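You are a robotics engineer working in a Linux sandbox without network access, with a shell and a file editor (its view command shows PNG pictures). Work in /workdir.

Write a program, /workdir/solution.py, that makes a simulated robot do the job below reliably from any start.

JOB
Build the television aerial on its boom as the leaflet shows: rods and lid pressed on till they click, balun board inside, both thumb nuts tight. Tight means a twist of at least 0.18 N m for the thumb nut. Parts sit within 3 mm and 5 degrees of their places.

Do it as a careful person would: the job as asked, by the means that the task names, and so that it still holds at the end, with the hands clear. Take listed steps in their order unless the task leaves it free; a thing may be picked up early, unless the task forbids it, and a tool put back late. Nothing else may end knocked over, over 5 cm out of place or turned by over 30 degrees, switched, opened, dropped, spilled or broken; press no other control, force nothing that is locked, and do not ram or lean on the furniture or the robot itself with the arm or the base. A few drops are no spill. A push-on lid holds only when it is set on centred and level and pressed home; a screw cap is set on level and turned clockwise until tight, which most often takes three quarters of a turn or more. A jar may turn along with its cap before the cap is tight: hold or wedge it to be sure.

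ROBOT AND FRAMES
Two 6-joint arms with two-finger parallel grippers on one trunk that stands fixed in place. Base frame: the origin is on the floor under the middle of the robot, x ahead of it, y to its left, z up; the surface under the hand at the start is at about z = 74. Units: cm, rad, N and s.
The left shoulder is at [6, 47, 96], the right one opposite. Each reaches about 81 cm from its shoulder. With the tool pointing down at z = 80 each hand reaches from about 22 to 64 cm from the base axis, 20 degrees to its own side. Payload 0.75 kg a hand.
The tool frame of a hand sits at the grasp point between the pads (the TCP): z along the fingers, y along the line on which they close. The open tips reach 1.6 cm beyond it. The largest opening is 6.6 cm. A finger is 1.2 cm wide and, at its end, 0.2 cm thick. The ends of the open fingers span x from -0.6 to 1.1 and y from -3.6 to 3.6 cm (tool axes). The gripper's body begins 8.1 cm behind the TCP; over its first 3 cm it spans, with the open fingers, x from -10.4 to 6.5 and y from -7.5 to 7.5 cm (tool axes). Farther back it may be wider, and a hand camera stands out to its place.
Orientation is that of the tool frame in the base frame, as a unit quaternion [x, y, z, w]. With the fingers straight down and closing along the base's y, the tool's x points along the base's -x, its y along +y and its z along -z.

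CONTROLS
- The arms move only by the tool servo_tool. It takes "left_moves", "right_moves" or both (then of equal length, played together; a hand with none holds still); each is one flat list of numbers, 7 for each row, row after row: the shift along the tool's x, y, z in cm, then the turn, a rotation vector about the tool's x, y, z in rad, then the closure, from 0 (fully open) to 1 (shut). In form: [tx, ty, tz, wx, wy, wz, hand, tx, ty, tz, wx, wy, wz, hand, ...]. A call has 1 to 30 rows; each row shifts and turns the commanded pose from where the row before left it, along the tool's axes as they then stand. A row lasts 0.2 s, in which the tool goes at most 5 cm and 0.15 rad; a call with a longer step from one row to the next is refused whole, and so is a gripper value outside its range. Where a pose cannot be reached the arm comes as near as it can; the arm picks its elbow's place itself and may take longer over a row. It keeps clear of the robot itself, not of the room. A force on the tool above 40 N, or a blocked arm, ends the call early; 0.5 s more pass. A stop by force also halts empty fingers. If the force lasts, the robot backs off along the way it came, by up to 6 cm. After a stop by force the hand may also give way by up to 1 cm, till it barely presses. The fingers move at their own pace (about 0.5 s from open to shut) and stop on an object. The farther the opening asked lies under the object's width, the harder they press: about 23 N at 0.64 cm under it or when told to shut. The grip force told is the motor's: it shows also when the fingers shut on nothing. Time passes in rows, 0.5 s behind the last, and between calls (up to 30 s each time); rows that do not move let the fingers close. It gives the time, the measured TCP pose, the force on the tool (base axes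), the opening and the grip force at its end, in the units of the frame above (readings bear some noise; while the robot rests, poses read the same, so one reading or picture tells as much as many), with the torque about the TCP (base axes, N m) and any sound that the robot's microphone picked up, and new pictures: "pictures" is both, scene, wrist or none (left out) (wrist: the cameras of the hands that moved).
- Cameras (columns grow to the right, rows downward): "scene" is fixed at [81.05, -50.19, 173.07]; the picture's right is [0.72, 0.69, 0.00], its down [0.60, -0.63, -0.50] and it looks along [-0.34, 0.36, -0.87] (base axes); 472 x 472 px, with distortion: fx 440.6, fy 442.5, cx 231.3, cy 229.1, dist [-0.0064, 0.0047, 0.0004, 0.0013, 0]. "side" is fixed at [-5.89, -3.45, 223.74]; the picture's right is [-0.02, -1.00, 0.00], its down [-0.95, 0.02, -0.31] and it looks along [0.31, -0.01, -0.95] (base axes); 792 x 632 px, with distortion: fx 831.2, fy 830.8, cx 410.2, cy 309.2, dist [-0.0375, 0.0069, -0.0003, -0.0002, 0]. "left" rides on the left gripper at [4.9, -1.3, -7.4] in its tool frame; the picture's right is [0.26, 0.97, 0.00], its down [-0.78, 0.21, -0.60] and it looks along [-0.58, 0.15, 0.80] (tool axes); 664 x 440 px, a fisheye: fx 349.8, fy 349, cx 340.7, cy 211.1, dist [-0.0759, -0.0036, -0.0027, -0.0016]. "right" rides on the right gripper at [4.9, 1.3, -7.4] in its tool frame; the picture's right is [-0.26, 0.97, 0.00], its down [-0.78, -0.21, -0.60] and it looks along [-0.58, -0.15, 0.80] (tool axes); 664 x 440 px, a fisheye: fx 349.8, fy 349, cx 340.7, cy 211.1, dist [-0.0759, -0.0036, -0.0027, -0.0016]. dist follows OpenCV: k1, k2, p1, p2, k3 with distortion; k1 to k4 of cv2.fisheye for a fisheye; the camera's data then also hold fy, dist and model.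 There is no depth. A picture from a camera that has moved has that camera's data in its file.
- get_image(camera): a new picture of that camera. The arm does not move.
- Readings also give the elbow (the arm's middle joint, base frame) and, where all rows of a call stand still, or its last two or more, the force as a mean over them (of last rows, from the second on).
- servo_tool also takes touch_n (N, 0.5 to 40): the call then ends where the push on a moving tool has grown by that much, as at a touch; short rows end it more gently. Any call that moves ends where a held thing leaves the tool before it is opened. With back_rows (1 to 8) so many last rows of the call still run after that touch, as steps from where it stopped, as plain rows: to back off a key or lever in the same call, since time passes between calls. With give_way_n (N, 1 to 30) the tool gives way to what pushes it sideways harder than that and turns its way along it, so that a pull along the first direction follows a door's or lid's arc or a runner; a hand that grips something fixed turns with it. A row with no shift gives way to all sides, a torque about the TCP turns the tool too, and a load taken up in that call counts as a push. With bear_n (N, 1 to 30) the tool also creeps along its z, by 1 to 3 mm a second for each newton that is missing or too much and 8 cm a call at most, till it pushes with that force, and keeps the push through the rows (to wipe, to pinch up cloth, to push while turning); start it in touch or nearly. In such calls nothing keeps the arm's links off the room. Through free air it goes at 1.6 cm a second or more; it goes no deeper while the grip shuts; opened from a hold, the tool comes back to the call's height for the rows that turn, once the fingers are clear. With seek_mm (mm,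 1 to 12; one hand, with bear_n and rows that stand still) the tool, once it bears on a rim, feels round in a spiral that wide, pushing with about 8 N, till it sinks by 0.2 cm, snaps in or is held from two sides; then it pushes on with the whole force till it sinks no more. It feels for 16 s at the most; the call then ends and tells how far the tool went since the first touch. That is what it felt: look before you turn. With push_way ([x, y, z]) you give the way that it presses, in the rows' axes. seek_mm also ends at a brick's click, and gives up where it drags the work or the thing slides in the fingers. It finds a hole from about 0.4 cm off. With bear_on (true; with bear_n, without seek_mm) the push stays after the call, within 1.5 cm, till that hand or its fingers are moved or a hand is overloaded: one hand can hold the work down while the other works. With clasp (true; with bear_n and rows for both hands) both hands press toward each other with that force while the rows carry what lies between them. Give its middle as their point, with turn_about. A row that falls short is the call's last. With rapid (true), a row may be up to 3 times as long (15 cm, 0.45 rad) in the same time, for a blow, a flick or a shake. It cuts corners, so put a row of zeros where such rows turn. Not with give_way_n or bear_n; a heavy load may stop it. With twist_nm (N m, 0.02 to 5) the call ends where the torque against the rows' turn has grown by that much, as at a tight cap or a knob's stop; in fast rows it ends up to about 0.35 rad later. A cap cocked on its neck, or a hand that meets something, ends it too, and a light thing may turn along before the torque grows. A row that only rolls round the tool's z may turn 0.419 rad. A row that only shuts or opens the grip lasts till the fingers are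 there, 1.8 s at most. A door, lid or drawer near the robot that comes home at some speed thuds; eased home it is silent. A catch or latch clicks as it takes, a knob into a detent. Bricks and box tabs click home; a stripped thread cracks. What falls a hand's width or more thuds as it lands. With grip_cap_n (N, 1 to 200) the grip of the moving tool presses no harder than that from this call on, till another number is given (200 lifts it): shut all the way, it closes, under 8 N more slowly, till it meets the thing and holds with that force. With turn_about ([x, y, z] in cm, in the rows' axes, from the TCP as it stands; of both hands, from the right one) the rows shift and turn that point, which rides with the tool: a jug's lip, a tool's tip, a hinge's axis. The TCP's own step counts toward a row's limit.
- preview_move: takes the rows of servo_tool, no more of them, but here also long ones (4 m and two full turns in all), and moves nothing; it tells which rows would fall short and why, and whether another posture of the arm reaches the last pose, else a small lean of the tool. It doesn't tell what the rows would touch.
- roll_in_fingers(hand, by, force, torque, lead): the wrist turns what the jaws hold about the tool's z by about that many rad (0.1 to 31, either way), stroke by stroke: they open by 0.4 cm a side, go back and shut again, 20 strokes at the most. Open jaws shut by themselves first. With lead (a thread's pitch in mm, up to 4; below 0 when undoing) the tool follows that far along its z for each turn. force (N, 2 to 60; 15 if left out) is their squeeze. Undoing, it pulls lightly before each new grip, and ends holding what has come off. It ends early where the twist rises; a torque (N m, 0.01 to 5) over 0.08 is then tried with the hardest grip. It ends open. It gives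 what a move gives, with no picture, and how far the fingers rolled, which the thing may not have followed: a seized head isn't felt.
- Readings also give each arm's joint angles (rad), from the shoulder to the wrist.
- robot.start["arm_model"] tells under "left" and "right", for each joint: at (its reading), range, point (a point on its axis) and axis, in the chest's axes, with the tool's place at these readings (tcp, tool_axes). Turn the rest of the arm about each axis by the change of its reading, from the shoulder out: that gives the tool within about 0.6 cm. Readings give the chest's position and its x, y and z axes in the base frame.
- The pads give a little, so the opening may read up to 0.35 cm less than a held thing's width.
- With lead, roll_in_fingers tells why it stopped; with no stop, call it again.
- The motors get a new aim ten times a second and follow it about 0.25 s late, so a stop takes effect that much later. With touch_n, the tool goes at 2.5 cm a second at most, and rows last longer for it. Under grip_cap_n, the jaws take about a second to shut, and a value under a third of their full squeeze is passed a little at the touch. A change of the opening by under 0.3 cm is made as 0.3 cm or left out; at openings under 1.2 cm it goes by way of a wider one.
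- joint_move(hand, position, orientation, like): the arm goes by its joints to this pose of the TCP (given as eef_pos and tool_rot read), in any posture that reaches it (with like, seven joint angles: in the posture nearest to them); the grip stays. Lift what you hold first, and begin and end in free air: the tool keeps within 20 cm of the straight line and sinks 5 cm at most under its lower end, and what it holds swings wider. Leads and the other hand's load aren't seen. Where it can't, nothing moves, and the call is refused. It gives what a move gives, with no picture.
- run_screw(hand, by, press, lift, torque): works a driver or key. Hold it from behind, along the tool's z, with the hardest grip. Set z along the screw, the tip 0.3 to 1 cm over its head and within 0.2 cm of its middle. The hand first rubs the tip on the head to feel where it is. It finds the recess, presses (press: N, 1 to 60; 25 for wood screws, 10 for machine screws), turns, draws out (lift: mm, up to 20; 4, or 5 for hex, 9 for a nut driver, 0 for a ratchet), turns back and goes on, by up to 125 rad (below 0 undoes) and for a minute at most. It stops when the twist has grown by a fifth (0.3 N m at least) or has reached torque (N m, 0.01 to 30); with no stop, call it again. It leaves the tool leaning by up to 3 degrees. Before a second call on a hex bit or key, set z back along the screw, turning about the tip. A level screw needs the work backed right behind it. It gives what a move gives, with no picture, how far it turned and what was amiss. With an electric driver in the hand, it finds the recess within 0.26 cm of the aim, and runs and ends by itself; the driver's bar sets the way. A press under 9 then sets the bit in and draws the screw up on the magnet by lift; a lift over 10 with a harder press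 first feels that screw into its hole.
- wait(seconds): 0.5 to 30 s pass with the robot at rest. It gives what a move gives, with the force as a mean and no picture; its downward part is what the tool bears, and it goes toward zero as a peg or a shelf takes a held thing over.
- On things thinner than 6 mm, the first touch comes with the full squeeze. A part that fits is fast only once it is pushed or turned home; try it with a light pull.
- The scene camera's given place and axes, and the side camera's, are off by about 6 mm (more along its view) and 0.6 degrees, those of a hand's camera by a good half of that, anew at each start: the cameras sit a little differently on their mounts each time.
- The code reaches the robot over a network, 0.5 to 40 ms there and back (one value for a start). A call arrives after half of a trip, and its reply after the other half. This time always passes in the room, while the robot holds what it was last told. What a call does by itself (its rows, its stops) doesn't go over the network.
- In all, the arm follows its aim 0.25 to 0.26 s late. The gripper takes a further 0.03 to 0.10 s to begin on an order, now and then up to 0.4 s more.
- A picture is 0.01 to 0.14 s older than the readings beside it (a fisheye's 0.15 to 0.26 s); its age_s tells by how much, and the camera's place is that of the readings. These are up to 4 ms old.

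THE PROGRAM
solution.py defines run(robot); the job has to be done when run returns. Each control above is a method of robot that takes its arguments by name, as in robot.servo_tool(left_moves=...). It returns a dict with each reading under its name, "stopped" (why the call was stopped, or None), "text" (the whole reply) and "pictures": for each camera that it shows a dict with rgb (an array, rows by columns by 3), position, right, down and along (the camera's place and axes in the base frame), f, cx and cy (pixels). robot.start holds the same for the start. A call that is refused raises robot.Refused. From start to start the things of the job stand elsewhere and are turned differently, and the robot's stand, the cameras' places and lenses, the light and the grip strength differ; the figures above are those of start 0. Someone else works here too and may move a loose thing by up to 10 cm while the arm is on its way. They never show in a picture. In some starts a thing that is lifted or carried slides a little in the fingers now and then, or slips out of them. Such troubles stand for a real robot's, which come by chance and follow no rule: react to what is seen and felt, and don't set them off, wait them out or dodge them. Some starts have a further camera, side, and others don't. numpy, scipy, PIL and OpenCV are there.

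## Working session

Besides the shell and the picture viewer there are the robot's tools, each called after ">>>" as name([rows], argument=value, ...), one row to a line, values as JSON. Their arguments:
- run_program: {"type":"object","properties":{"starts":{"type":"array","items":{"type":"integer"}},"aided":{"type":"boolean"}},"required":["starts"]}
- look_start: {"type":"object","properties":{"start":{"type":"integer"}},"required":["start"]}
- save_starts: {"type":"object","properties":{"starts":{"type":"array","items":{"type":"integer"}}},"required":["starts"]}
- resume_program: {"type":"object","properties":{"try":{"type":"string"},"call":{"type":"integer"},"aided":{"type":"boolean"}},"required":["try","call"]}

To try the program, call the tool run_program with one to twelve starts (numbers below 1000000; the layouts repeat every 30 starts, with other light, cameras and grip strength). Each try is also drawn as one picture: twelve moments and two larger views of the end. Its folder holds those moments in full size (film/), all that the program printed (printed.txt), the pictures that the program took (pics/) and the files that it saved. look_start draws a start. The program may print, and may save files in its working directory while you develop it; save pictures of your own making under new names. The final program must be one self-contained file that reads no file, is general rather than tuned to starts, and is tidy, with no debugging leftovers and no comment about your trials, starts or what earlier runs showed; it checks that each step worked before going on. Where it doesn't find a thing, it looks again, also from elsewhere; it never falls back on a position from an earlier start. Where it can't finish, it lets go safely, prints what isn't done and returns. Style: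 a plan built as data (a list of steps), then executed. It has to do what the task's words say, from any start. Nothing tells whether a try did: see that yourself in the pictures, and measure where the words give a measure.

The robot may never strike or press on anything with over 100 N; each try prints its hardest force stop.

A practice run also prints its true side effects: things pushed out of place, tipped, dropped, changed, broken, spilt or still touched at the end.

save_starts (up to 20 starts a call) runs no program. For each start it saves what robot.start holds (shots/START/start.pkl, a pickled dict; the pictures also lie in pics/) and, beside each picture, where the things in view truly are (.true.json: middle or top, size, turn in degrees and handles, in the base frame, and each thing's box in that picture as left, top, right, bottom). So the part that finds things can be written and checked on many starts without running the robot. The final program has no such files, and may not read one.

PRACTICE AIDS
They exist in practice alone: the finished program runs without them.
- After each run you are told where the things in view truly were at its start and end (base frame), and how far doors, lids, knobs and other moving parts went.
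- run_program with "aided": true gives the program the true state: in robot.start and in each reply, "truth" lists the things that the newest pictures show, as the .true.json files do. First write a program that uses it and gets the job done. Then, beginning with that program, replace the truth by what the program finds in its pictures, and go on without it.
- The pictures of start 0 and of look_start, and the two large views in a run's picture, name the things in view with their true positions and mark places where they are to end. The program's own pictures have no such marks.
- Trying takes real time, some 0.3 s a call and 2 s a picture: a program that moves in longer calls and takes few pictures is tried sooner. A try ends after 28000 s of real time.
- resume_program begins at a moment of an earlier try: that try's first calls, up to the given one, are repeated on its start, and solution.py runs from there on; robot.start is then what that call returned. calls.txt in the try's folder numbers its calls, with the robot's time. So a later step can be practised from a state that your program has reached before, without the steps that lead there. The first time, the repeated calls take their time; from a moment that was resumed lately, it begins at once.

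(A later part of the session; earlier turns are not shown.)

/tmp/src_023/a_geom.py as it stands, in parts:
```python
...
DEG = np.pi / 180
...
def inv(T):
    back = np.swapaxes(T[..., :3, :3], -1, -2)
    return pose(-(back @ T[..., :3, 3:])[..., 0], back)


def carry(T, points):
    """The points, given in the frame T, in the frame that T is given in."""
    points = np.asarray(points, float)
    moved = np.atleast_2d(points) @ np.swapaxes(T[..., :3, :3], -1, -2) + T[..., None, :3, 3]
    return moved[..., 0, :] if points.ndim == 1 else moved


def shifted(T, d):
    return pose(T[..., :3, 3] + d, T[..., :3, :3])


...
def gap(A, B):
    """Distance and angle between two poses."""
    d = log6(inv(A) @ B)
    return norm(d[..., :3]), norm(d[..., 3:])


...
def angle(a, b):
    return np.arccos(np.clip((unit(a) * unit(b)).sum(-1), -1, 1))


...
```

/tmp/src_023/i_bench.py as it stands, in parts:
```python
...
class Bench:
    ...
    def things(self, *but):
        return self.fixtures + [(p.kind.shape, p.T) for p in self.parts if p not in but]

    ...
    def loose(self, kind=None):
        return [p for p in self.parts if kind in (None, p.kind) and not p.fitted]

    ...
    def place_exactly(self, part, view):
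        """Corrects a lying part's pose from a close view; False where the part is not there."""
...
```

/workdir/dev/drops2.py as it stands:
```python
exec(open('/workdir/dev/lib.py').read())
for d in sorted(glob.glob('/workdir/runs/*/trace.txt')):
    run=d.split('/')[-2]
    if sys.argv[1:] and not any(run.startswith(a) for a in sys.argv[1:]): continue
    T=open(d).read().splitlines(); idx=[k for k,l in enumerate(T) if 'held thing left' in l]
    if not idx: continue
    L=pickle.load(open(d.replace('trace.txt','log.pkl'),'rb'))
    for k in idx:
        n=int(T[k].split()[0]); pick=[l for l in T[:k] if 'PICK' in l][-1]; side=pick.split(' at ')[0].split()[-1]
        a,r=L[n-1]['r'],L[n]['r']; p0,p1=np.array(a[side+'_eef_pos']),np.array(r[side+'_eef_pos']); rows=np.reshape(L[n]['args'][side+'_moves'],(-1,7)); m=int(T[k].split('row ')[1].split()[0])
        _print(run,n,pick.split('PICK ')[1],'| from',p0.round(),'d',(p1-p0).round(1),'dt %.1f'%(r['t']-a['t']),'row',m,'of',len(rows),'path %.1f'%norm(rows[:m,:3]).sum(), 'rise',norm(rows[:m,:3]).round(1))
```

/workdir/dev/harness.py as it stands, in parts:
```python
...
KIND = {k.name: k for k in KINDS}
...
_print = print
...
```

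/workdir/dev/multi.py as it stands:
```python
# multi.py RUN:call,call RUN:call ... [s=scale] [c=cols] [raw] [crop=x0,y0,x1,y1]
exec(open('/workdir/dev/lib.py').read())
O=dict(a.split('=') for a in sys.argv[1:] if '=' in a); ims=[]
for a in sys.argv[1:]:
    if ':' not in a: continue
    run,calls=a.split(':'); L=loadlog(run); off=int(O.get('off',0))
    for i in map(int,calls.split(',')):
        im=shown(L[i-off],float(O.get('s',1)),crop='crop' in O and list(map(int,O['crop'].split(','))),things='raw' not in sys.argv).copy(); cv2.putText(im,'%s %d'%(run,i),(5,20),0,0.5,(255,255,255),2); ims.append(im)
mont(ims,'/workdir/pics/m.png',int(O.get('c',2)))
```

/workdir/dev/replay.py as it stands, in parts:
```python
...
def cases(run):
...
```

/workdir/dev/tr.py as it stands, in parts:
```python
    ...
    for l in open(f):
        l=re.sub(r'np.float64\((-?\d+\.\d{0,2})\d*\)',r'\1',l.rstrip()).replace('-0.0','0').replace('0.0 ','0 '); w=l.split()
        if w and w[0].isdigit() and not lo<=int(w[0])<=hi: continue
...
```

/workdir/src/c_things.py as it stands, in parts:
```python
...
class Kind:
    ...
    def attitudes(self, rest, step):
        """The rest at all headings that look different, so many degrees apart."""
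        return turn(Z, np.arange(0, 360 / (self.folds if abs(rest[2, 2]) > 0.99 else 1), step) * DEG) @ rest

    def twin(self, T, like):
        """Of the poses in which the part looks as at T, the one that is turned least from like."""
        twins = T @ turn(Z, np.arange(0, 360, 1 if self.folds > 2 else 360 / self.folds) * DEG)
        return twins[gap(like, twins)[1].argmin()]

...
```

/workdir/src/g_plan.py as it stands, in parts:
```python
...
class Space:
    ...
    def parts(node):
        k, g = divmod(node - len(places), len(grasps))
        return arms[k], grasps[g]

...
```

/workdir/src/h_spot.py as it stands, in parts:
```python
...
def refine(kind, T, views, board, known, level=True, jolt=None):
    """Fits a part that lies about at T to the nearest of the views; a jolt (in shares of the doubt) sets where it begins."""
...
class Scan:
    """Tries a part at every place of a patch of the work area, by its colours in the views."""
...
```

>>> run_program(starts=[51,52], aided=true)

```text
start 51: the program ran to its end; ended at 736 s after 384 calls; force stops 0; side effects: none; picture: runs/024_start51/film.png
truly, at the start (base frame, cm): dipole middle [51.3, 32.8, 76.2], turned 84.0 degrees; balun board middle [31.6, 16.2, 75.9], turned -1.0 degrees; reflector grid middle [49.0, -37.3, 80.2], turned -90.0 degrees; short director rod middle [34.0, 23.9, 75.7], turned -83.0 degrees; short director rod middle [34.0, 4.0, 75.7], turned 114.0 degrees; short director rod middle [33.3, -19.6, 75.7], turned 67.0 degrees; short director rod middle [32.2, -47.9, 75.6], turned -90.0 degrees; long director rod middle [58.6, 19.3, 75.7], turned -144.0 degrees; long director rod middle [54.8, 1.3, 75.7], turned -13.0 degrees; long director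 rod middle [55.7, -19.9, 75.7], turned 31.0 degrees; long director rod middle [47.5, -44.5, 75.7], turned 89.0 degrees; dipole lid middle [32.1, 41.9, 76.1], turned -26.0 degrees; thumb nut middle [35.9, -28.6, 76.1], turned 101.0 degrees; thumb nut middle [37.4, -10.9, 76.1], turned 118.0 degrees; aerial boom middle [46.0, -2.5, 80.0], turned -90.0 degrees; blue job board middle [46.0, -2.5, 74.4], turned -90.0 degrees
truly, at the end (base frame, cm): dipole middle [48.1, 38.7, 76.2], turned 45.0 degrees; balun board middle [31.6, 16.2, 75.9], turned -1.0 degrees; reflector grid middle [50.3, -37.6, 80.2], turned -76.0 degrees; short director rod middle [34.0, 23.9, 75.7], turned -83.0 degrees; short director rod middle [34.0, 4.0, 75.7], turned 114.0 degrees; short director rod middle [33.3, -19.6, 75.7], turned 67.0 degrees; short director rod middle [32.2, -47.9, 75.6], turned -90.0 degrees; long director rod middle [58.6, 19.3, 75.7], turned -144.0 degrees; long director rod middle [54.8, 1.3, 75.7], turned -13.0 degrees; long director rod middle [55.7, -19.9, 75.7], turned 31.0 degrees; long director rod middle [47.6, -44.5, 75.7], turned 89.0 degrees; dipole lid middle [50.6, 54.3, 8.3], turned -54.0 degrees; thumb nut middle [36.2, -28.4, 76.1], turned 27.0 degrees; thumb nut middle [37.7, -10.7, 76.1], turned 46.0 degrees
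truly, parts that move: brown mailer right inner wall turns from 90 (shut) to 0 (open) degrees: 0 at the start, 0 to 0 on the way, 0 at the end

start 52: the program ran to its end; ended at 572 s after 260 calls; force stops 0; side effects: none; picture: runs/024_start52/film.png
truly, at the start (base frame, cm): dipole middle [60.0, 29.9, 76.2], turned -98.0 degrees; balun board middle [30.0, 28.9, 75.9], turned 140.0 degrees; reflector grid middle [49.0, -42.3, 80.2], turned -90.0 degrees; short director rod middle [32.7, -4.0, 75.7], turned -73.0 degrees; short director rod middle [32.2, -11.0, 75.7], turned 93.0 degrees; short director rod middle [30.6, -23.8, 75.7], turned -2.0 degrees; short director rod middle [37.4, -52.6, 75.7], turned -135.0 degrees; long director rod middle [53.8, 2.3, 75.7], turned -17.0 degrees; long director rod middle [59.7, -5.5, 76.3], turned 0.0 degrees; long director rod middle [59.7, -23.5, 76.3], turned 0.0 degrees; long director rod middle [54.0, -48.0, 76.3], turned 90.0 degrees; dipole lid middle [40.9, 38.0, 76.0], turned -155.0 degrees; thumb nut middle [36.4, -24.7, 76.1], turned 71.0 degrees; thumb nut middle [34.7, -30.3, 76.1], turned 94.0 degrees; aerial boom middle [46.0, -7.5, 80.0], turned -90.0 degrees; blue job board middle [46.0, -7.5, 74.4], turned -90.0 degrees
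truly, at the end (base frame, cm): dipole middle [34.4, 20.0, 76.2], turned -75.0 degrees; balun board middle [30.0, 28.9, 75.9], turned 140.0 degrees; reflector grid middle [40.5, -42.0, 80.2], turned -75.0 degrees; short director rod middle [32.7, -4.0, 75.7], turned -74.0 degrees; short director rod middle [32.2, -11.0, 75.7], turned 94.0 degrees; short director rod middle [30.6, -23.8, 75.7], turned -2.0 degrees; short director rod middle [37.4, -52.6, 75.7], turned -135.0 degrees; long director rod middle [53.8, 2.3, 75.7], turned -17.0 degrees; long director rod middle [59.7, -5.5, 76.3], turned 0.0 degrees; long director rod middle [59.7, -23.5, 76.3], turned 0.0 degrees; long director rod middle [54.0, -48.0, 76.3], turned 90.0 degrees; dipole lid middle [34.0, 4.4, 76.1], turned 105.0 degrees; thumb nut middle [36.7, -24.8, 76.1], turned -14.0 degrees; thumb nut middle [35.0, -30.2, 76.1], turned 11.0 degrees
truly, parts that move: brown mailer right inner wall turns from 90 (shut) to 0 (open) degrees: 0 at the start, 0 to 0 on the way, 0 at the end
```

```bash
cd /workdir && for r in 024_start51 024_start52; do echo == $r; grep -v "  reg\|calibrated" runs/$r/trace.txt | sed 's/np.float64//g; s/\(\.[0-9][0-9]\)[0-9]*/\1/g' | cut -c1-130; done
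```

```text
== 024_start51
34 91 stock 14
34 91 BRING lid 2
34 91 PICK lid left at [31. 41.] lean 9 9 w 5.0 to [33. 37. 75.]
36 112   kept ((0.97), (92.88), (0.91))
42 121   hold [1.0 -0.0 0.5|0.1 0.7 0.1] sup 0.98 fill 0.97 n 157 w 4.88
46 127 PICK lid left at [33. 37.] lean 50 39 w 5.8 to [32. 30. 77.]
48 132   kept ((1.0), (120.50), (0.89))
55 147   hold [-0.3 0.1 0.5|-0.1 -1.6 0.2] sup 0.98 fill 0.96 n 163 w 5.7
61 156   far view lid
63 162   far view lid
63 162 BRING lid 1
63 162 PICK lid left at [32. 30.] lean 50 39 w 5.8 to [31. -5. 77.]
66 172   kept ((0.74), (183.08), (0.93))
72 182 STOP stopped in row 10 (left hand): the held thing left the tool; the commanded pose is now the measured one
72 182 SOUND heard thud
72 182 setback stopped on the way
74 184 PICK lid left at [27. 23.] lean 60 9 w 5.0 to [31. -5. 77.]
77 196   kept ((0.04), (203.89), (0.10))
82 203 setback missed the lid
82 203 PICK lid left at [27. 23.] lean 60 9 w 5.0 to [31. -5. 77.]
84 212   kept ((0.06), (223.19), (0.09))
90 219 setback missed the lid
90 219 PICK lid left at [27. 23.] lean 60 9 w 5.0 to [31. -5. 77.]
92 227   kept ((0.05), (221.59), (0.10))
98 234 setback missed the lid
98 234 PICK lid left at [27. 23.] lean 60 9 w 5.0 to [31. -5. 77.]
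100 242   kept ((0.03), (201.95), (0.09))
106 250 setback missed the lid
106 250 PICK lid left at [27. 23.] lean 60 9 w 5.0 to [31. -5. 77.]
108 263   kept ((0.04), (199.23), (0.09))
115 271 setback missed the lid
115 271 PICK lid left at [27. 23.] lean 60 9 w 5.0 to [31. -5. 77.]
117 280   kept ((0.06), (196.83), (0.15))
123 287 setback missed the lid
125 292   far view lid
127 297   far view lid
127 297 BRING lid 3
127 297 PICK lid left at [27. 23.] lean 58 60 w 5.8 to [35. -4. 75.]
129 302   kept ((0.04), (81.94), (0.09))
135 309 setback missed the lid
135 309 PICK lid left at [27. 23.] lean 58 60 w 5.8 to [35. -4. 75.]
137 312   kept ((0.06), (80.82), (0.12))
143 320 setback missed the lid
143 320 PICK lid left at [27. 23.] lean 58 60 w 5.8 to [35. -4. 75.]
145 322   kept ((0.01), (78.88), (0.15))
151 330 setback missed the lid
151 330 PICK lid left at [27. 23.] lean 58 60 w 5.8 to [35. -4. 75.]
153 332   kept ((0.09), (80.92), (0.15))
158 339 setback missed the lid
158 339 PICK lid left at [27. 23.] lean 58 60 w 5.8 to [35. -4. 75.]
160 342   kept ((0.03), (79.96), (0.11))
165 348 setback missed the lid
165 348 PICK lid left at [27. 23.] lean 58 60 w 5.8 to [35. -4. 75.]
167 351   kept ((0.05), (88.26), (0.11))
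172 358 setback missed the lid
172 358 PICK lid left at [27. 23.] lean 58 60 w 5.8 to [35. -4. 75.]
174 361   kept ((0.0), (80.78), (0.11))
179 367 setback missed the lid
181 373   far view lid
183 378   far view lid
183 378 BRING lid 0
183 378 PICK lid left at [27. 23.] lean 58 60 w 5.8 to [33. 34. 75.]
185 384   kept ((0.06), (81.52), (0.13))
192 392 setback missed the lid
192 392 PICK lid left at [27. 23.] lean 58 60 w 5.8 to [33. 34. 75.]
194 394   kept ((0.03), (81.07), (0.14))
200 402 setback missed the lid
200 402 PICK lid left at [27. 23.] lean 58 60 w 5.8 to [33. 34. 75.]
202 404   kept ((0.01), (80.92), (0.12))
208 412 setback missed the lid
208 412 PICK lid left at [27. 23.] lean 58 60 w 5.8 to [33. 34. 75.]
210 415   kept ((0.04), (80.70), (0.13))
216 422 setback missed the lid
216 422 PICK lid left at [27. 23.] lean 58 60 w 5.8 to [33. 34. 75.]
218 425   kept ((0.04), (77.75), (0.13))
224 432 setback missed the lid
224 432 PICK lid left at [27. 23.] lean 58 60 w 5.8 to [33. 34. 75.]
226 435   kept ((0.04), (77.79), (0.11))
232 442 setback missed the lid
232 442 PICK lid left at [27. 23.] lean 58 60 w 5.8 to [33. 34. 75.]
234 445   kept ((0.04), (86.53), (0.14))
239 452 setback missed the lid
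241 458   far view lid
243 463   far view lid
243 463 BRING dipole 1
243 463 PICK dipole left at [50. 30.] lean 50 40 w 2.6 to [50. 32. 77.]
245 468   kept ((0.84), (377.22), (0.97))
251 480   hold [-0.2 0.1 -0.3|-1.0 -1.2 0.4] sup 0.92 fill 0.81 n 462 w 2.55
255 485 PICK dipole left at [50. 32.] lean 59 30 w 2.6 to [49. 35. 78.]
258 496   kept ((0.68), (339.58), (0.93))
267 511   hold [-1.5 -0.1 -1.0|0.2 -0.5 -1.8] sup 0.95 fill 0.97 n 416 w 2.55
273 521   far view dipole
275 526   far view dipole
275 526 BRING dipole 0
275 526 PICK dipole left at [49. 35.] lean 40 49 w 2.6 to [47. 34. 77.]
278 535   kept ((0.83), (318.94), (0.93))
289 550   hold [-0.0 0.1 -1.2|-0.1 0.1 -0.0] sup 0.77 fill 0.94 n 262 w 2.55
292 554 PICK dipole left at [47. 34.] lean 59 30 w 2.6 to [46. 37. 75.]
294 562   kept ((0.90), (362.34), (0.92))
300 574   hold [0.3 -0.1 -0.1|0.4 0.9 -0.2] sup 0.96 fill 0.94 n 428 w 2.55
307 584   far view dipole
309 590   far view dipole
309 590 BRING reflector 1
309 590 PICK reflector right at [ 48. -36.] lean 59 36 w 2.5 to [ 33. -43.  77.]
312 600   kept ((0.62), (517.68), (0.77))
321 615   hold [-0.2 0.2 0.0|-0.2 1.9 0.0] sup 0.63 fill 0.81 n 531 w 2.55
326 624   far view reflector
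328 629   far view reflector
328 629 BRING reflector 0
328 629 PICK reflector right at [ 33. -43.] lean 46 49 w 2.5 to [ 39. -38.  75.]
330 635   kept ((0.44), (522.47), (0.79))
336 647   hold [1.8 0.2 -0.7|0.9 -5.1 0.4] sup 0.72 fill 0.84 n 427 w 2.52
344 659   far view reflector
346 664   far view reflector
346 664 BRING reflector 2
346 664 PICK reflector right at [ 39. -38.] lean 0 54 w 1.7 to [ 39. -34.  76.]
348 671   kept ((0.50), (272.73), (0.85))
348 671 setback the reflector lies differently
348 671 PICK reflector right at [ 40. -36.] lean 18 54 w 1.7 to [ 42. -34.  76.]
350 675   kept ((0.36), (282.00), (0.82))
357 686   hold None w 1.73
364 696   far view reflector
366 702   far view reflector
366 702 BRING reflector 0
366 702 PICK reflector right at [ 42. -34.] lean 54 0 w 1.7 to [ 51. -36.  75.]
368 708   kept ((0.17), (271.45), (0.55))
374 718   hold None w 1.73
381 727   far view reflector
383 732   far view reflector
== 024_start52
34 91 stock 13
38 119 stock 14
38 119 BRING lid 2
38 119 PICK lid left at [41. 39.] lean 36 49 w 5.8 to [34.  7. 77.]
41 130   kept ((1.0), (126.00), (0.77))
46 142   hold [0.5 0.1 0.6|0.0 -0.2 0.1] sup 1.00 fill 0.99 n 127 w 5.71
51 152   far view lid
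53 157   far view lid
53 157 BRING lid 1
53 157 PICK lid left at [34.  7.] lean 30 59 w 5.8 to [35.  7. 77.]
55 165   kept ((0.96), (176.46), (0.89))
62 178   hold [0.6 0.1 -0.5|0.1 -1.1 -0.1] sup 1.00 fill 0.98 n 99 w 5.68
68 188   far view lid
70 194   far view lid
70 194 BRING lid 3
70 194 PICK lid left at [35.  7.] lean 0 0 w 5.0 to [35. 18. 77.]
72 206   kept ((0.88), (217.89), (0.97))
79 218   hold [-0.1 0.4 0.8|-1.3 0.3 0.0] sup 0.95 fill 0.99 n 282 w 4.9
83 223 PICK lid left at [35. 18.] lean 60 30 w 5.0 to [35. 19. 78.]
86 233   kept ((0.94), (180.06), (0.98))
94 246   hold [0.5 0.5 -1.3|0.8 0.3 0.2] sup 1.00 fill 0.91 n 90 w 4.9
99 253   far view lid
101 259   far view lid
101 259 BRING lid 0
101 259 PICK lid left at [35. 19.] lean 49 40 w 5.0 to [35.  6. 75.]
103 264   kept ((1.0), (105.99), (0.94))
112 278   hold [-0.9 0.0 -0.7|0.1 1.2 -0.5] sup 1.00 fill 0.97 n 147 w 4.9
117 288   far view lid
119 293   far view lid
119 293 BRING dipole 1
119 293 PICK dipole left at [60. 33.] lean 9 9 w 5.0 to [51. 35. 75.]
121 299   kept ((0.90), (360.50), (0.87))
128 309   hold [-3.3 0.1 0.1|0.3 -1.1 -0.3] sup 0.93 fill 0.93 n 366 w 4.93
131 313 PICK dipole left at [51. 35.] lean 49 40 w 2.6 to [34. 24. 77.]
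133 320   kept ((0.77), (262.95), (0.78))
139 333   hold [0.5 0.2 -1.3|-0.6 0.2 -0.2] sup 0.91 fill 0.96 n 202 w 2.55
142 337 PICK dipole left at [34. 24.] lean 59 30 w 2.6 to [34. 21. 78.]
145 347   kept ((0.42), (265.68), (0.78))
155 363   hold [2.1 -0.2 -5.4|-1.8 1.2 -0.3] sup 0.70 fill 0.87 n 180 w 2.55
162 373   far view dipole
164 378   far view dipole
164 378 BRING dipole 0
164 378 PICK dipole left at [34. 22.] lean 40 49 w 2.6 to [37. 24. 77.]
166 386   kept ((0.48), (275.76), (0.88))
171 397   hold [2.7 0.1 -2.9|-1.2 -2.5 0.5] sup 0.77 fill 0.76 n 199 w 2.55
174 401 PICK dipole left at [37. 24.] lean 59 30 w 2.6 to [34. 23. 75.]
176 409   kept ((0.84), (295.36), (0.81))
181 420   hold [-0.4 -0.0 0.6|0.2 1.1 0.5] sup 0.87 fill 0.91 n 353 w 2.55
186 427   far view dipole
188 432   far view dipole
188 432 BRING reflector 1
188 432 PICK reflector right at [ 51. -39.] lean 59 36 w 2.5 to [ 35. -43.  77.]
191 442   kept ((0.70), (471.92), (0.83))
198 455   hold [-0.1 0.1 -0.6|0.2 0.3 0.1] sup 0.52 fill 0.79 n 480 w 2.55
205 466   far view reflector
207 471   far view reflector
207 471 BRING reflector 0
207 471 PICK reflector right at [ 35. -43.] lean 46 49 w 2.5 to [ 36. -42.  75.]
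209 477   kept ((0.66), (474.17), (0.90))
215 488   hold [0.9 0.2 0.7|0.1 -0.9 -0.3] sup 0.73 fill 0.77 n 442 w 2.55
222 499   far view reflector
224 505   far view reflector
224 505 BRING reflector 2
224 505 PICK reflector right at [ 36. -42.] lean 0 54 w 1.7 to [ 39. -36.  76.]
226 512   kept ((0.38), (237.34), (0.67))
233 523   hold [0.4 0.1 0.6|-0.7 -0.0 -0.2] sup 0.67 fill 0.97 n 291 w 1.73
240 533   far view reflector
242 538   far view reflector
242 538 BRING reflector 0
242 538 PICK reflector right at [ 39. -37.] lean 54 0 w 1.7 to [ 42. -39.  75.]
244 544   kept ((0.45), (271.46), (0.90))
251 555   hold [4.0 -0.1 -9.6|0.5 0.6 -0.9] sup 0.68 fill 0.97 n 294 w 1.73
257 562   far view reflector
259 568   far view reflector
```

View /workdir/runs/024_start51/film.png

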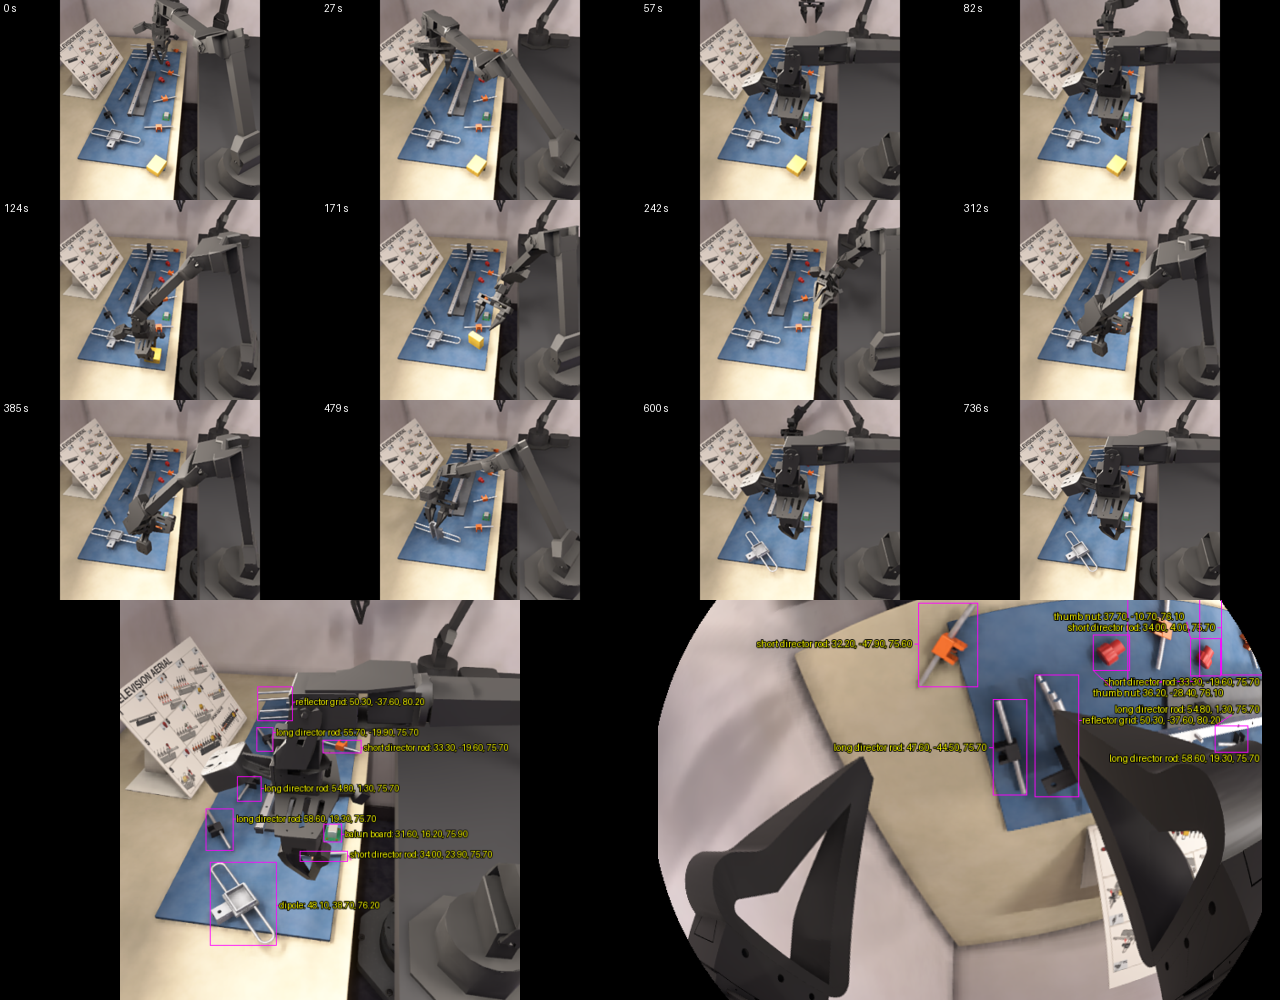

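```bash
cd /workdir && export OMP_NUM_THREADS=1 && python dev/drops2.py 024; python dev/multi.py 024_start51:36,48,66,63 024_start52:41,55,72,86,103,68,70,53 raw s=0.95 c=3
```

```text
024_start51 72 lid left at [32. 30.] lean 50 39 w 5.8 to [31. -5. 77.] | from [32. 31. 77.] d [-4.4 -6.4  9.8] dt 3.4 row 10 of 24 path 22.9 rise [1.2 1.8 2.8 3.  3.2 1.9 2.3 2.1 2.2 2.3]
```

View /workdir/pics/m.png

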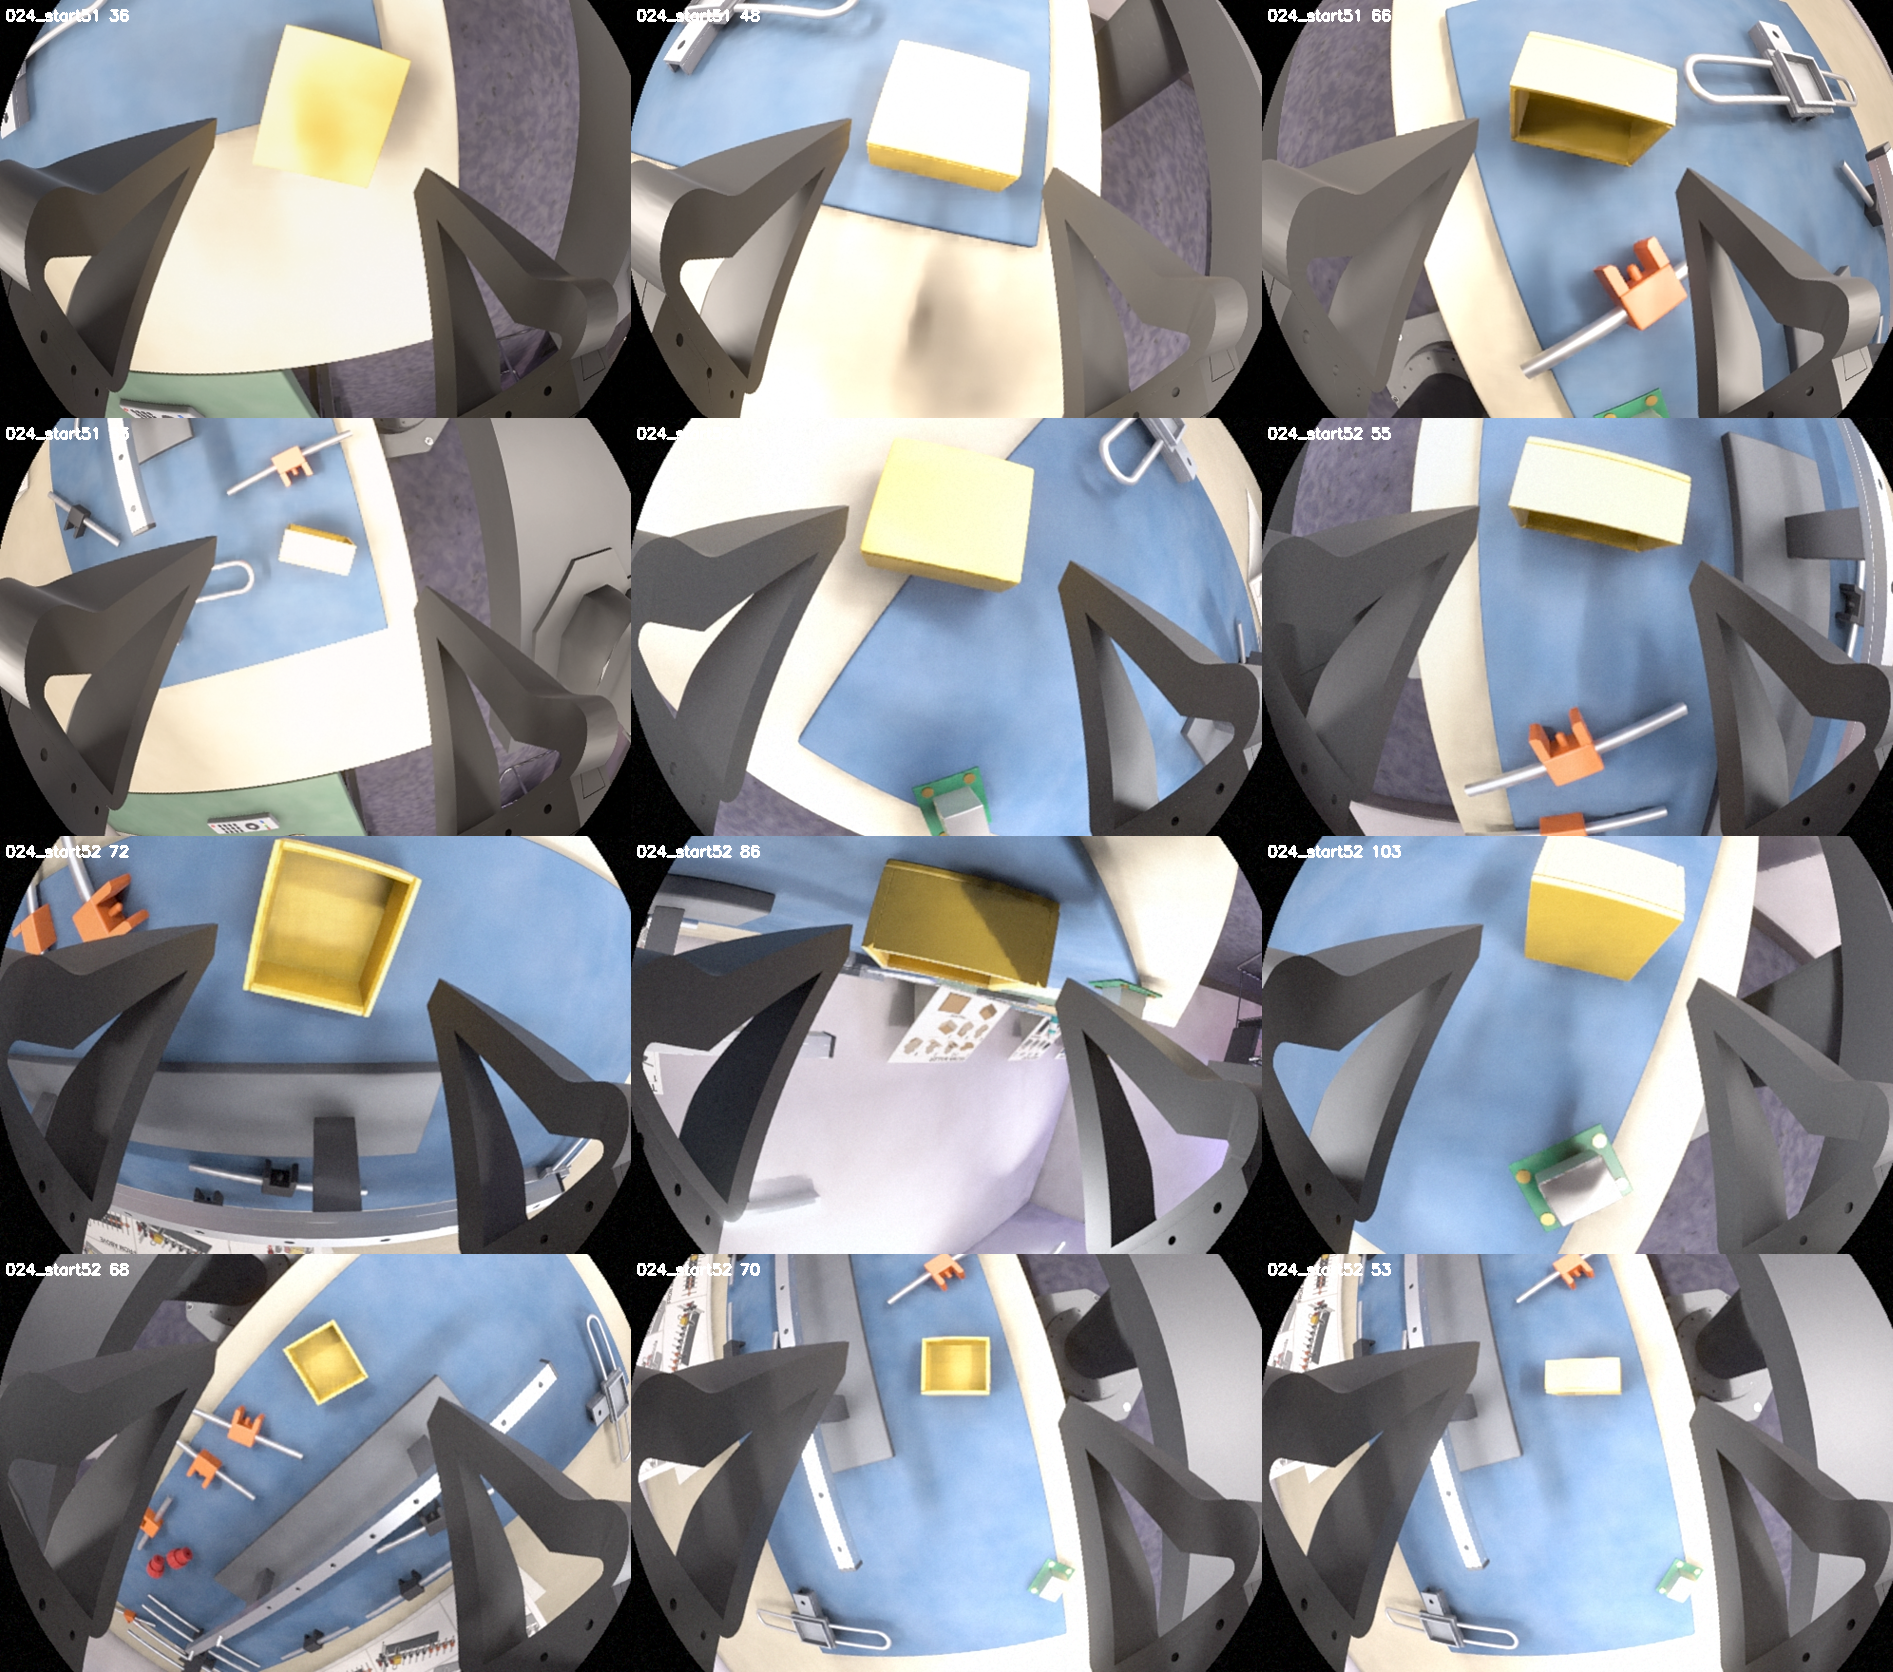

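```bash
cd /workdir && export OMP_NUM_THREADS=1 && cat dev/replay.py; cat > dev/rests.py <<'E'
# rests.py RUN... : is the right resting side found, from far and from close?
__name__='x'; exec(open('/workdir/dev/replay.py').read())
def rest_of(kind,T): return int(np.argmin([min(angle(T[2,:3]*s,r[2,:3]) for s in ([1,1,1],[-1,-1,1])[:min(kind.folds,2)]) for r in kind.rests]))
for run in sys.argv[1:]:
    far=[]
    for i,N,v,arm,bench,said in cases(run):
        key='part' if 'part' in N else 'far' if 'far' in N else None
        if not key or (run=='024_start51' and 72<i<243): continue
        kind=KIND[N[key][0]]; part=min(bench.loose(kind),key=lambda p:gap(p.T,N[key][1])[0]); known=bench.things(part); T0=N[key][1]; r0=rest_of(kind,T0); t=time.time()
        if key=='far':
            far.append(v)
            if len(far)==2:
                at=carry(inv(bench.board),T0[:3,3])[:2]; sure,un=Scan(far,bench.board,at+[[-12],[12]]).parts(kind,1,known); far=[]
                _print(run,i,kind.name,r0,'FAR',[(rest_of(kind,f.T),'%.1f %.0f'%(10*gap(T0,kind.twin(f.T,T0))[0],gap(T0,kind.twin(f.T,T0))[1]/DEG),np.round(f[1:],2).tolist()) for f in sure],'%.1f s'%(time.time()-t),flush=True)
        else:
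            out=[]
            for r in range(len(kind.rests)):
                A=kind.attitudes(kind.rests[r],5); P=bench.board@shifted(A,carry(inv(bench.board)@T0,kind.shape.middle)*[1,1,0]); ax=np.argmax(kind.shape.high-kind.shape.low)
                part.T=T0 if r==r0 else P[np.abs(P[:,:3,ax]@T0[:3,ax]).argmax()]; ok=bench.place_exactly(part,v); d=gap(T0,kind.twin(part.T,T0)); f=refine(kind,part.T,[v],bench.board,known)
                out.append('%s%d %.0f/%.0f %.2f'%('' if ok else 'X',rest_of(kind,part.T),10*d[0],d[1]/DEG,f.support))
            _print(run,i,kind.name,r0,'close',out,'%.1f s'%(time.time()-t),flush=True)
E
(python dev/rests.py 024_start51 > /tmp/o1 2>&1 & python dev/rests.py 024_start52 > /tmp/o2 2>&1; wait); cat /tmp/o1 /tmp/o2
```

```text
# replay.py [hold|exact] RUN... : redo logged in-hand and lying fits with the present code
exec(open('/workdir/dev/lib.py').read())
def notes(e):
    N = {}
    for n in e['notes']: N.update(n)
    return N
def cases(run):
    L = loadlog(run); last = {}; board = None
    for i, e in enumerate(L):
        N = notes(e); P = e['r'].get('pictures') or {}
        if 'camera' in N: last[N['view']] = N
        if not ('hold0' in N or 'part' in N): continue
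        s = list(P)[0]; v = View(P[s]); v.opening = e['r'][s + '_width']
        class R: start = L[0]['r']
        arm = Arm(R, s); arm.take(e['r']); v.q = arm.q; arm.error[SEAT] = log6(inv(arm.mount) @ last[s]['seat'])
        bench = make_bench(last[s]['board'], last[s].get('leaflet')); bench.parts = [Part(KIND[k], T) for k, T in last[s]['things']]
        v.camera = N['camera'] if 'camera' in N else v.camera
        if 'hold0' not in N: Bench.mask_fingers(arm, v)
        v.discount(bench.board); arm.camera_at = lambda q, c=v.camera: c
        yield i, N, v, arm, bench, ' '.join(n['say'] for n in e['notes'] if 'say' in n)
if __name__ == '__main__':
    ims = []
    for run in sys.argv[2:]:
        n = 0; t = time.time()
        for i, N, v, arm, bench, said in cases(run):
            if 'hold0' in N and sys.argv[1] == 'hold':
                kind = KIND[N['hold'][0]]; f = bench.find_hold(arm, v, kind, N['hold0']); n += 1
                d = None if f is None else log6(inv(pose(FINGERTIP)) @ f.T @ inv(N['hold'][1]) @ pose(FINGERTIP))
                if f is None or 'None' in said or norm(d[:3]) > .05 or norm(d[3:]) > 1.2 * DEG or merit(f) < 1.4:
                    print(run, i, kind.name, 'None' if f is None else mm(d) + ' sup %.2f fill %.2f' % (f.support, f.fill), '| was', said[-50:])
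                    im = overlay(v, [(kind.shape, N['hold0'] if f is None else f.T)], 1, camera=arm.seat, col=(255, 0, 255))[:330, 100:580].copy(); cv2.putText(im, '%s %d' % (run, i), (5, 20), 0, .5, (255, 255, 255), 2); ims.append(im)
            if 'part' in N and sys.argv[1] == 'exact':
                kind = KIND[N['part'][0]]; part = min(bench.loose(kind), key=lambda p: gap(p.T, N['part'][1])[0]); ok = bench.place_exactly(part, v); n += 1
                d = log6(inv(N['part'][1]) @ part.T); f = refine(kind, part.T, [v], bench.board, bench.things(part))
                if not ok or 'False' in said or norm(d[:3]) > .1 or norm(d[3:]) > 2 * DEG and kind is not NUT or merit(f) < 1.35:
                    print(run, i, kind.name, ok, mm(d), 'sup %.2f fill %.2f' % (f.support, f.fill), '| was', said[-70:])
                    im = overlay(v, [(kind.shape, part.T)], 1, col=(0, 255, 255))[:330, 100:580].copy(); cv2.putText(im, '%s %d' % (run, i), (5, 20), 0, .5, (255, 255, 255), 2); ims.append(im)
        print(run, n, 'cases %.0f s' % (time.time() - t))
    if ims: mont(ims[:16], '/workdir/pics/m.png', 4)
024_start51 36 lid 0 close ['0 0/0 0.98', '1 26/180 0.51', '2 29/91 0.35', '3 34/122 0.56'] 2.6 s
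024_start51 48 lid 0 close ['0 0/0 1.00', '1 26/180 0.60', '2 25/86 0.47', '3 39/117 0.48'] 3.4 s
024_start51 66 lid 2 close ['2 26/180 1.00', '2 0/0 0.75', '2 0/0 0.75', '3 30/178 0.81'] 1.7 s
024_start51 245 dipole 0 close ['0 0/0 0.84', '1 34/178 0.58', '2 32/88 0.32'] 3.8 s
024_start51 258 dipole 2 close ['2 15/67 0.48', '2 36/177 0.54', '2 5/3 0.82'] 2.6 s
024_start51 278 dipole 1 close ['1 0/0 0.82', '1 0/0 0.83', 'X2 22/180 0.26'] 3.9 s
024_start51 294 dipole 2 close ['2 0/0 0.90', '2 0/0 0.90', '2 0/0 0.90'] 2.1 s
024_start51 312 reflector 0 close ['0 0/0 0.62', 'X1 57/97 0.43', '2 43/51 0.46', '3 92/131 0.56'] 8.1 s
024_start51 330 reflector 1 close ['0 63/102 0.46', '1 10/9 0.66', '2 85/138 0.42', '3 109/137 0.28'] 10.7 s
024_start51 348 reflector 0 close ['0 1/1 0.50', 'X1 55/92 0.21', 'X2 53/67 0.04', '3 85/180 0.35'] 6.9 s
024_start51 350 reflector 0 close ['X0 0/0 0.36', 'X1 53/90 0.11', 'X2 54/68 0.16', 'X3 89/142 0.34'] 6.5 s
024_start51 368 reflector 2 close ['X0 41/53 0.07', '3 113/151 0.31', 'X2 0/0 0.19', 'X3 69/79 0.06'] 5.8 s
024_start52 41 lid 0 close ['0 0/0 1.00', '1 26/180 0.59', '2 36/84 0.58', '2 36/84 0.58'] 3.0 s
024_start52 55 lid 2 close ['2 26/180 0.99', '2 26/180 0.99', '2 0/0 0.96', '2 26/180 0.99'] 1.4 s
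024_start52 72 lid 1 close ['0 26/180 0.97', '1 0/0 0.89', '2 30/91 0.79', '3 10/119 0.49'] 1.9 s
024_start52 86 lid 1 close ['0 26/180 0.98', '1 0/0 0.95', '1 7/14 0.80', '1 5/78 0.80'] 1.5 s
024_start52 103 lid 3 close ['3 0/0 1.00', '3 0/0 1.00', 'X2 24/122 0.10', '3 0/0 1.00'] 2.2 s
024_start52 121 dipole 0 close ['0 0/0 0.90', '1 34/180 0.26', 'X2 27/179 0.27'] 5.9 s
024_start52 133 dipole 0 close ['0 0/0 0.79', 'X1 28/180 0.35', 'X2 26/180 0.15'] 6.7 s
024_start52 145 dipole 2 close ['2 4/5 0.43', '2 4/5 0.42', '2 4/5 0.43'] 4.3 s
024_start52 166 dipole 1 close ['1 5/5 0.48', '1 5/5 0.48', 'X2 22/178 0.30'] 5.2 s
024_start52 176 dipole 2 close ['X0 33/91 0.00', 'X1 9/89 0.00', '2 0/0 0.85'] 4.9 s
024_start52 191 reflector 0 close ['0 0/0 0.70', 'X1 57/97 0.20', '2 47/58 0.43', '3 92/133 0.53'] 10.1 s
024_start52 209 reflector 1 close ['0 56/180 0.36', '1 1/0 0.67', '1 67/180 0.34', '3 65/180 0.30'] 7.7 s
024_start52 226 reflector 0 close ['0 6/11 0.42', 'X1 59/175 0.13', 'X2 41/174 0.08', 'X3 84/171 0.14'] 5.2 s
024_start52 244 reflector 2 close ['2 12/6 0.78', '3 119/168 0.48', '2 1/0 0.44', '1 44/179 0.40'] 3.5 s
```

```bash
cd /workdir && export OMP_NUM_THREADS=1 && python dev/multi.py 024_start51:66,348,368,330 024_start52:72,145,166,226,244 s=1.2 c=3 crop=80,0,600,380
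```

```text
(no output)
```

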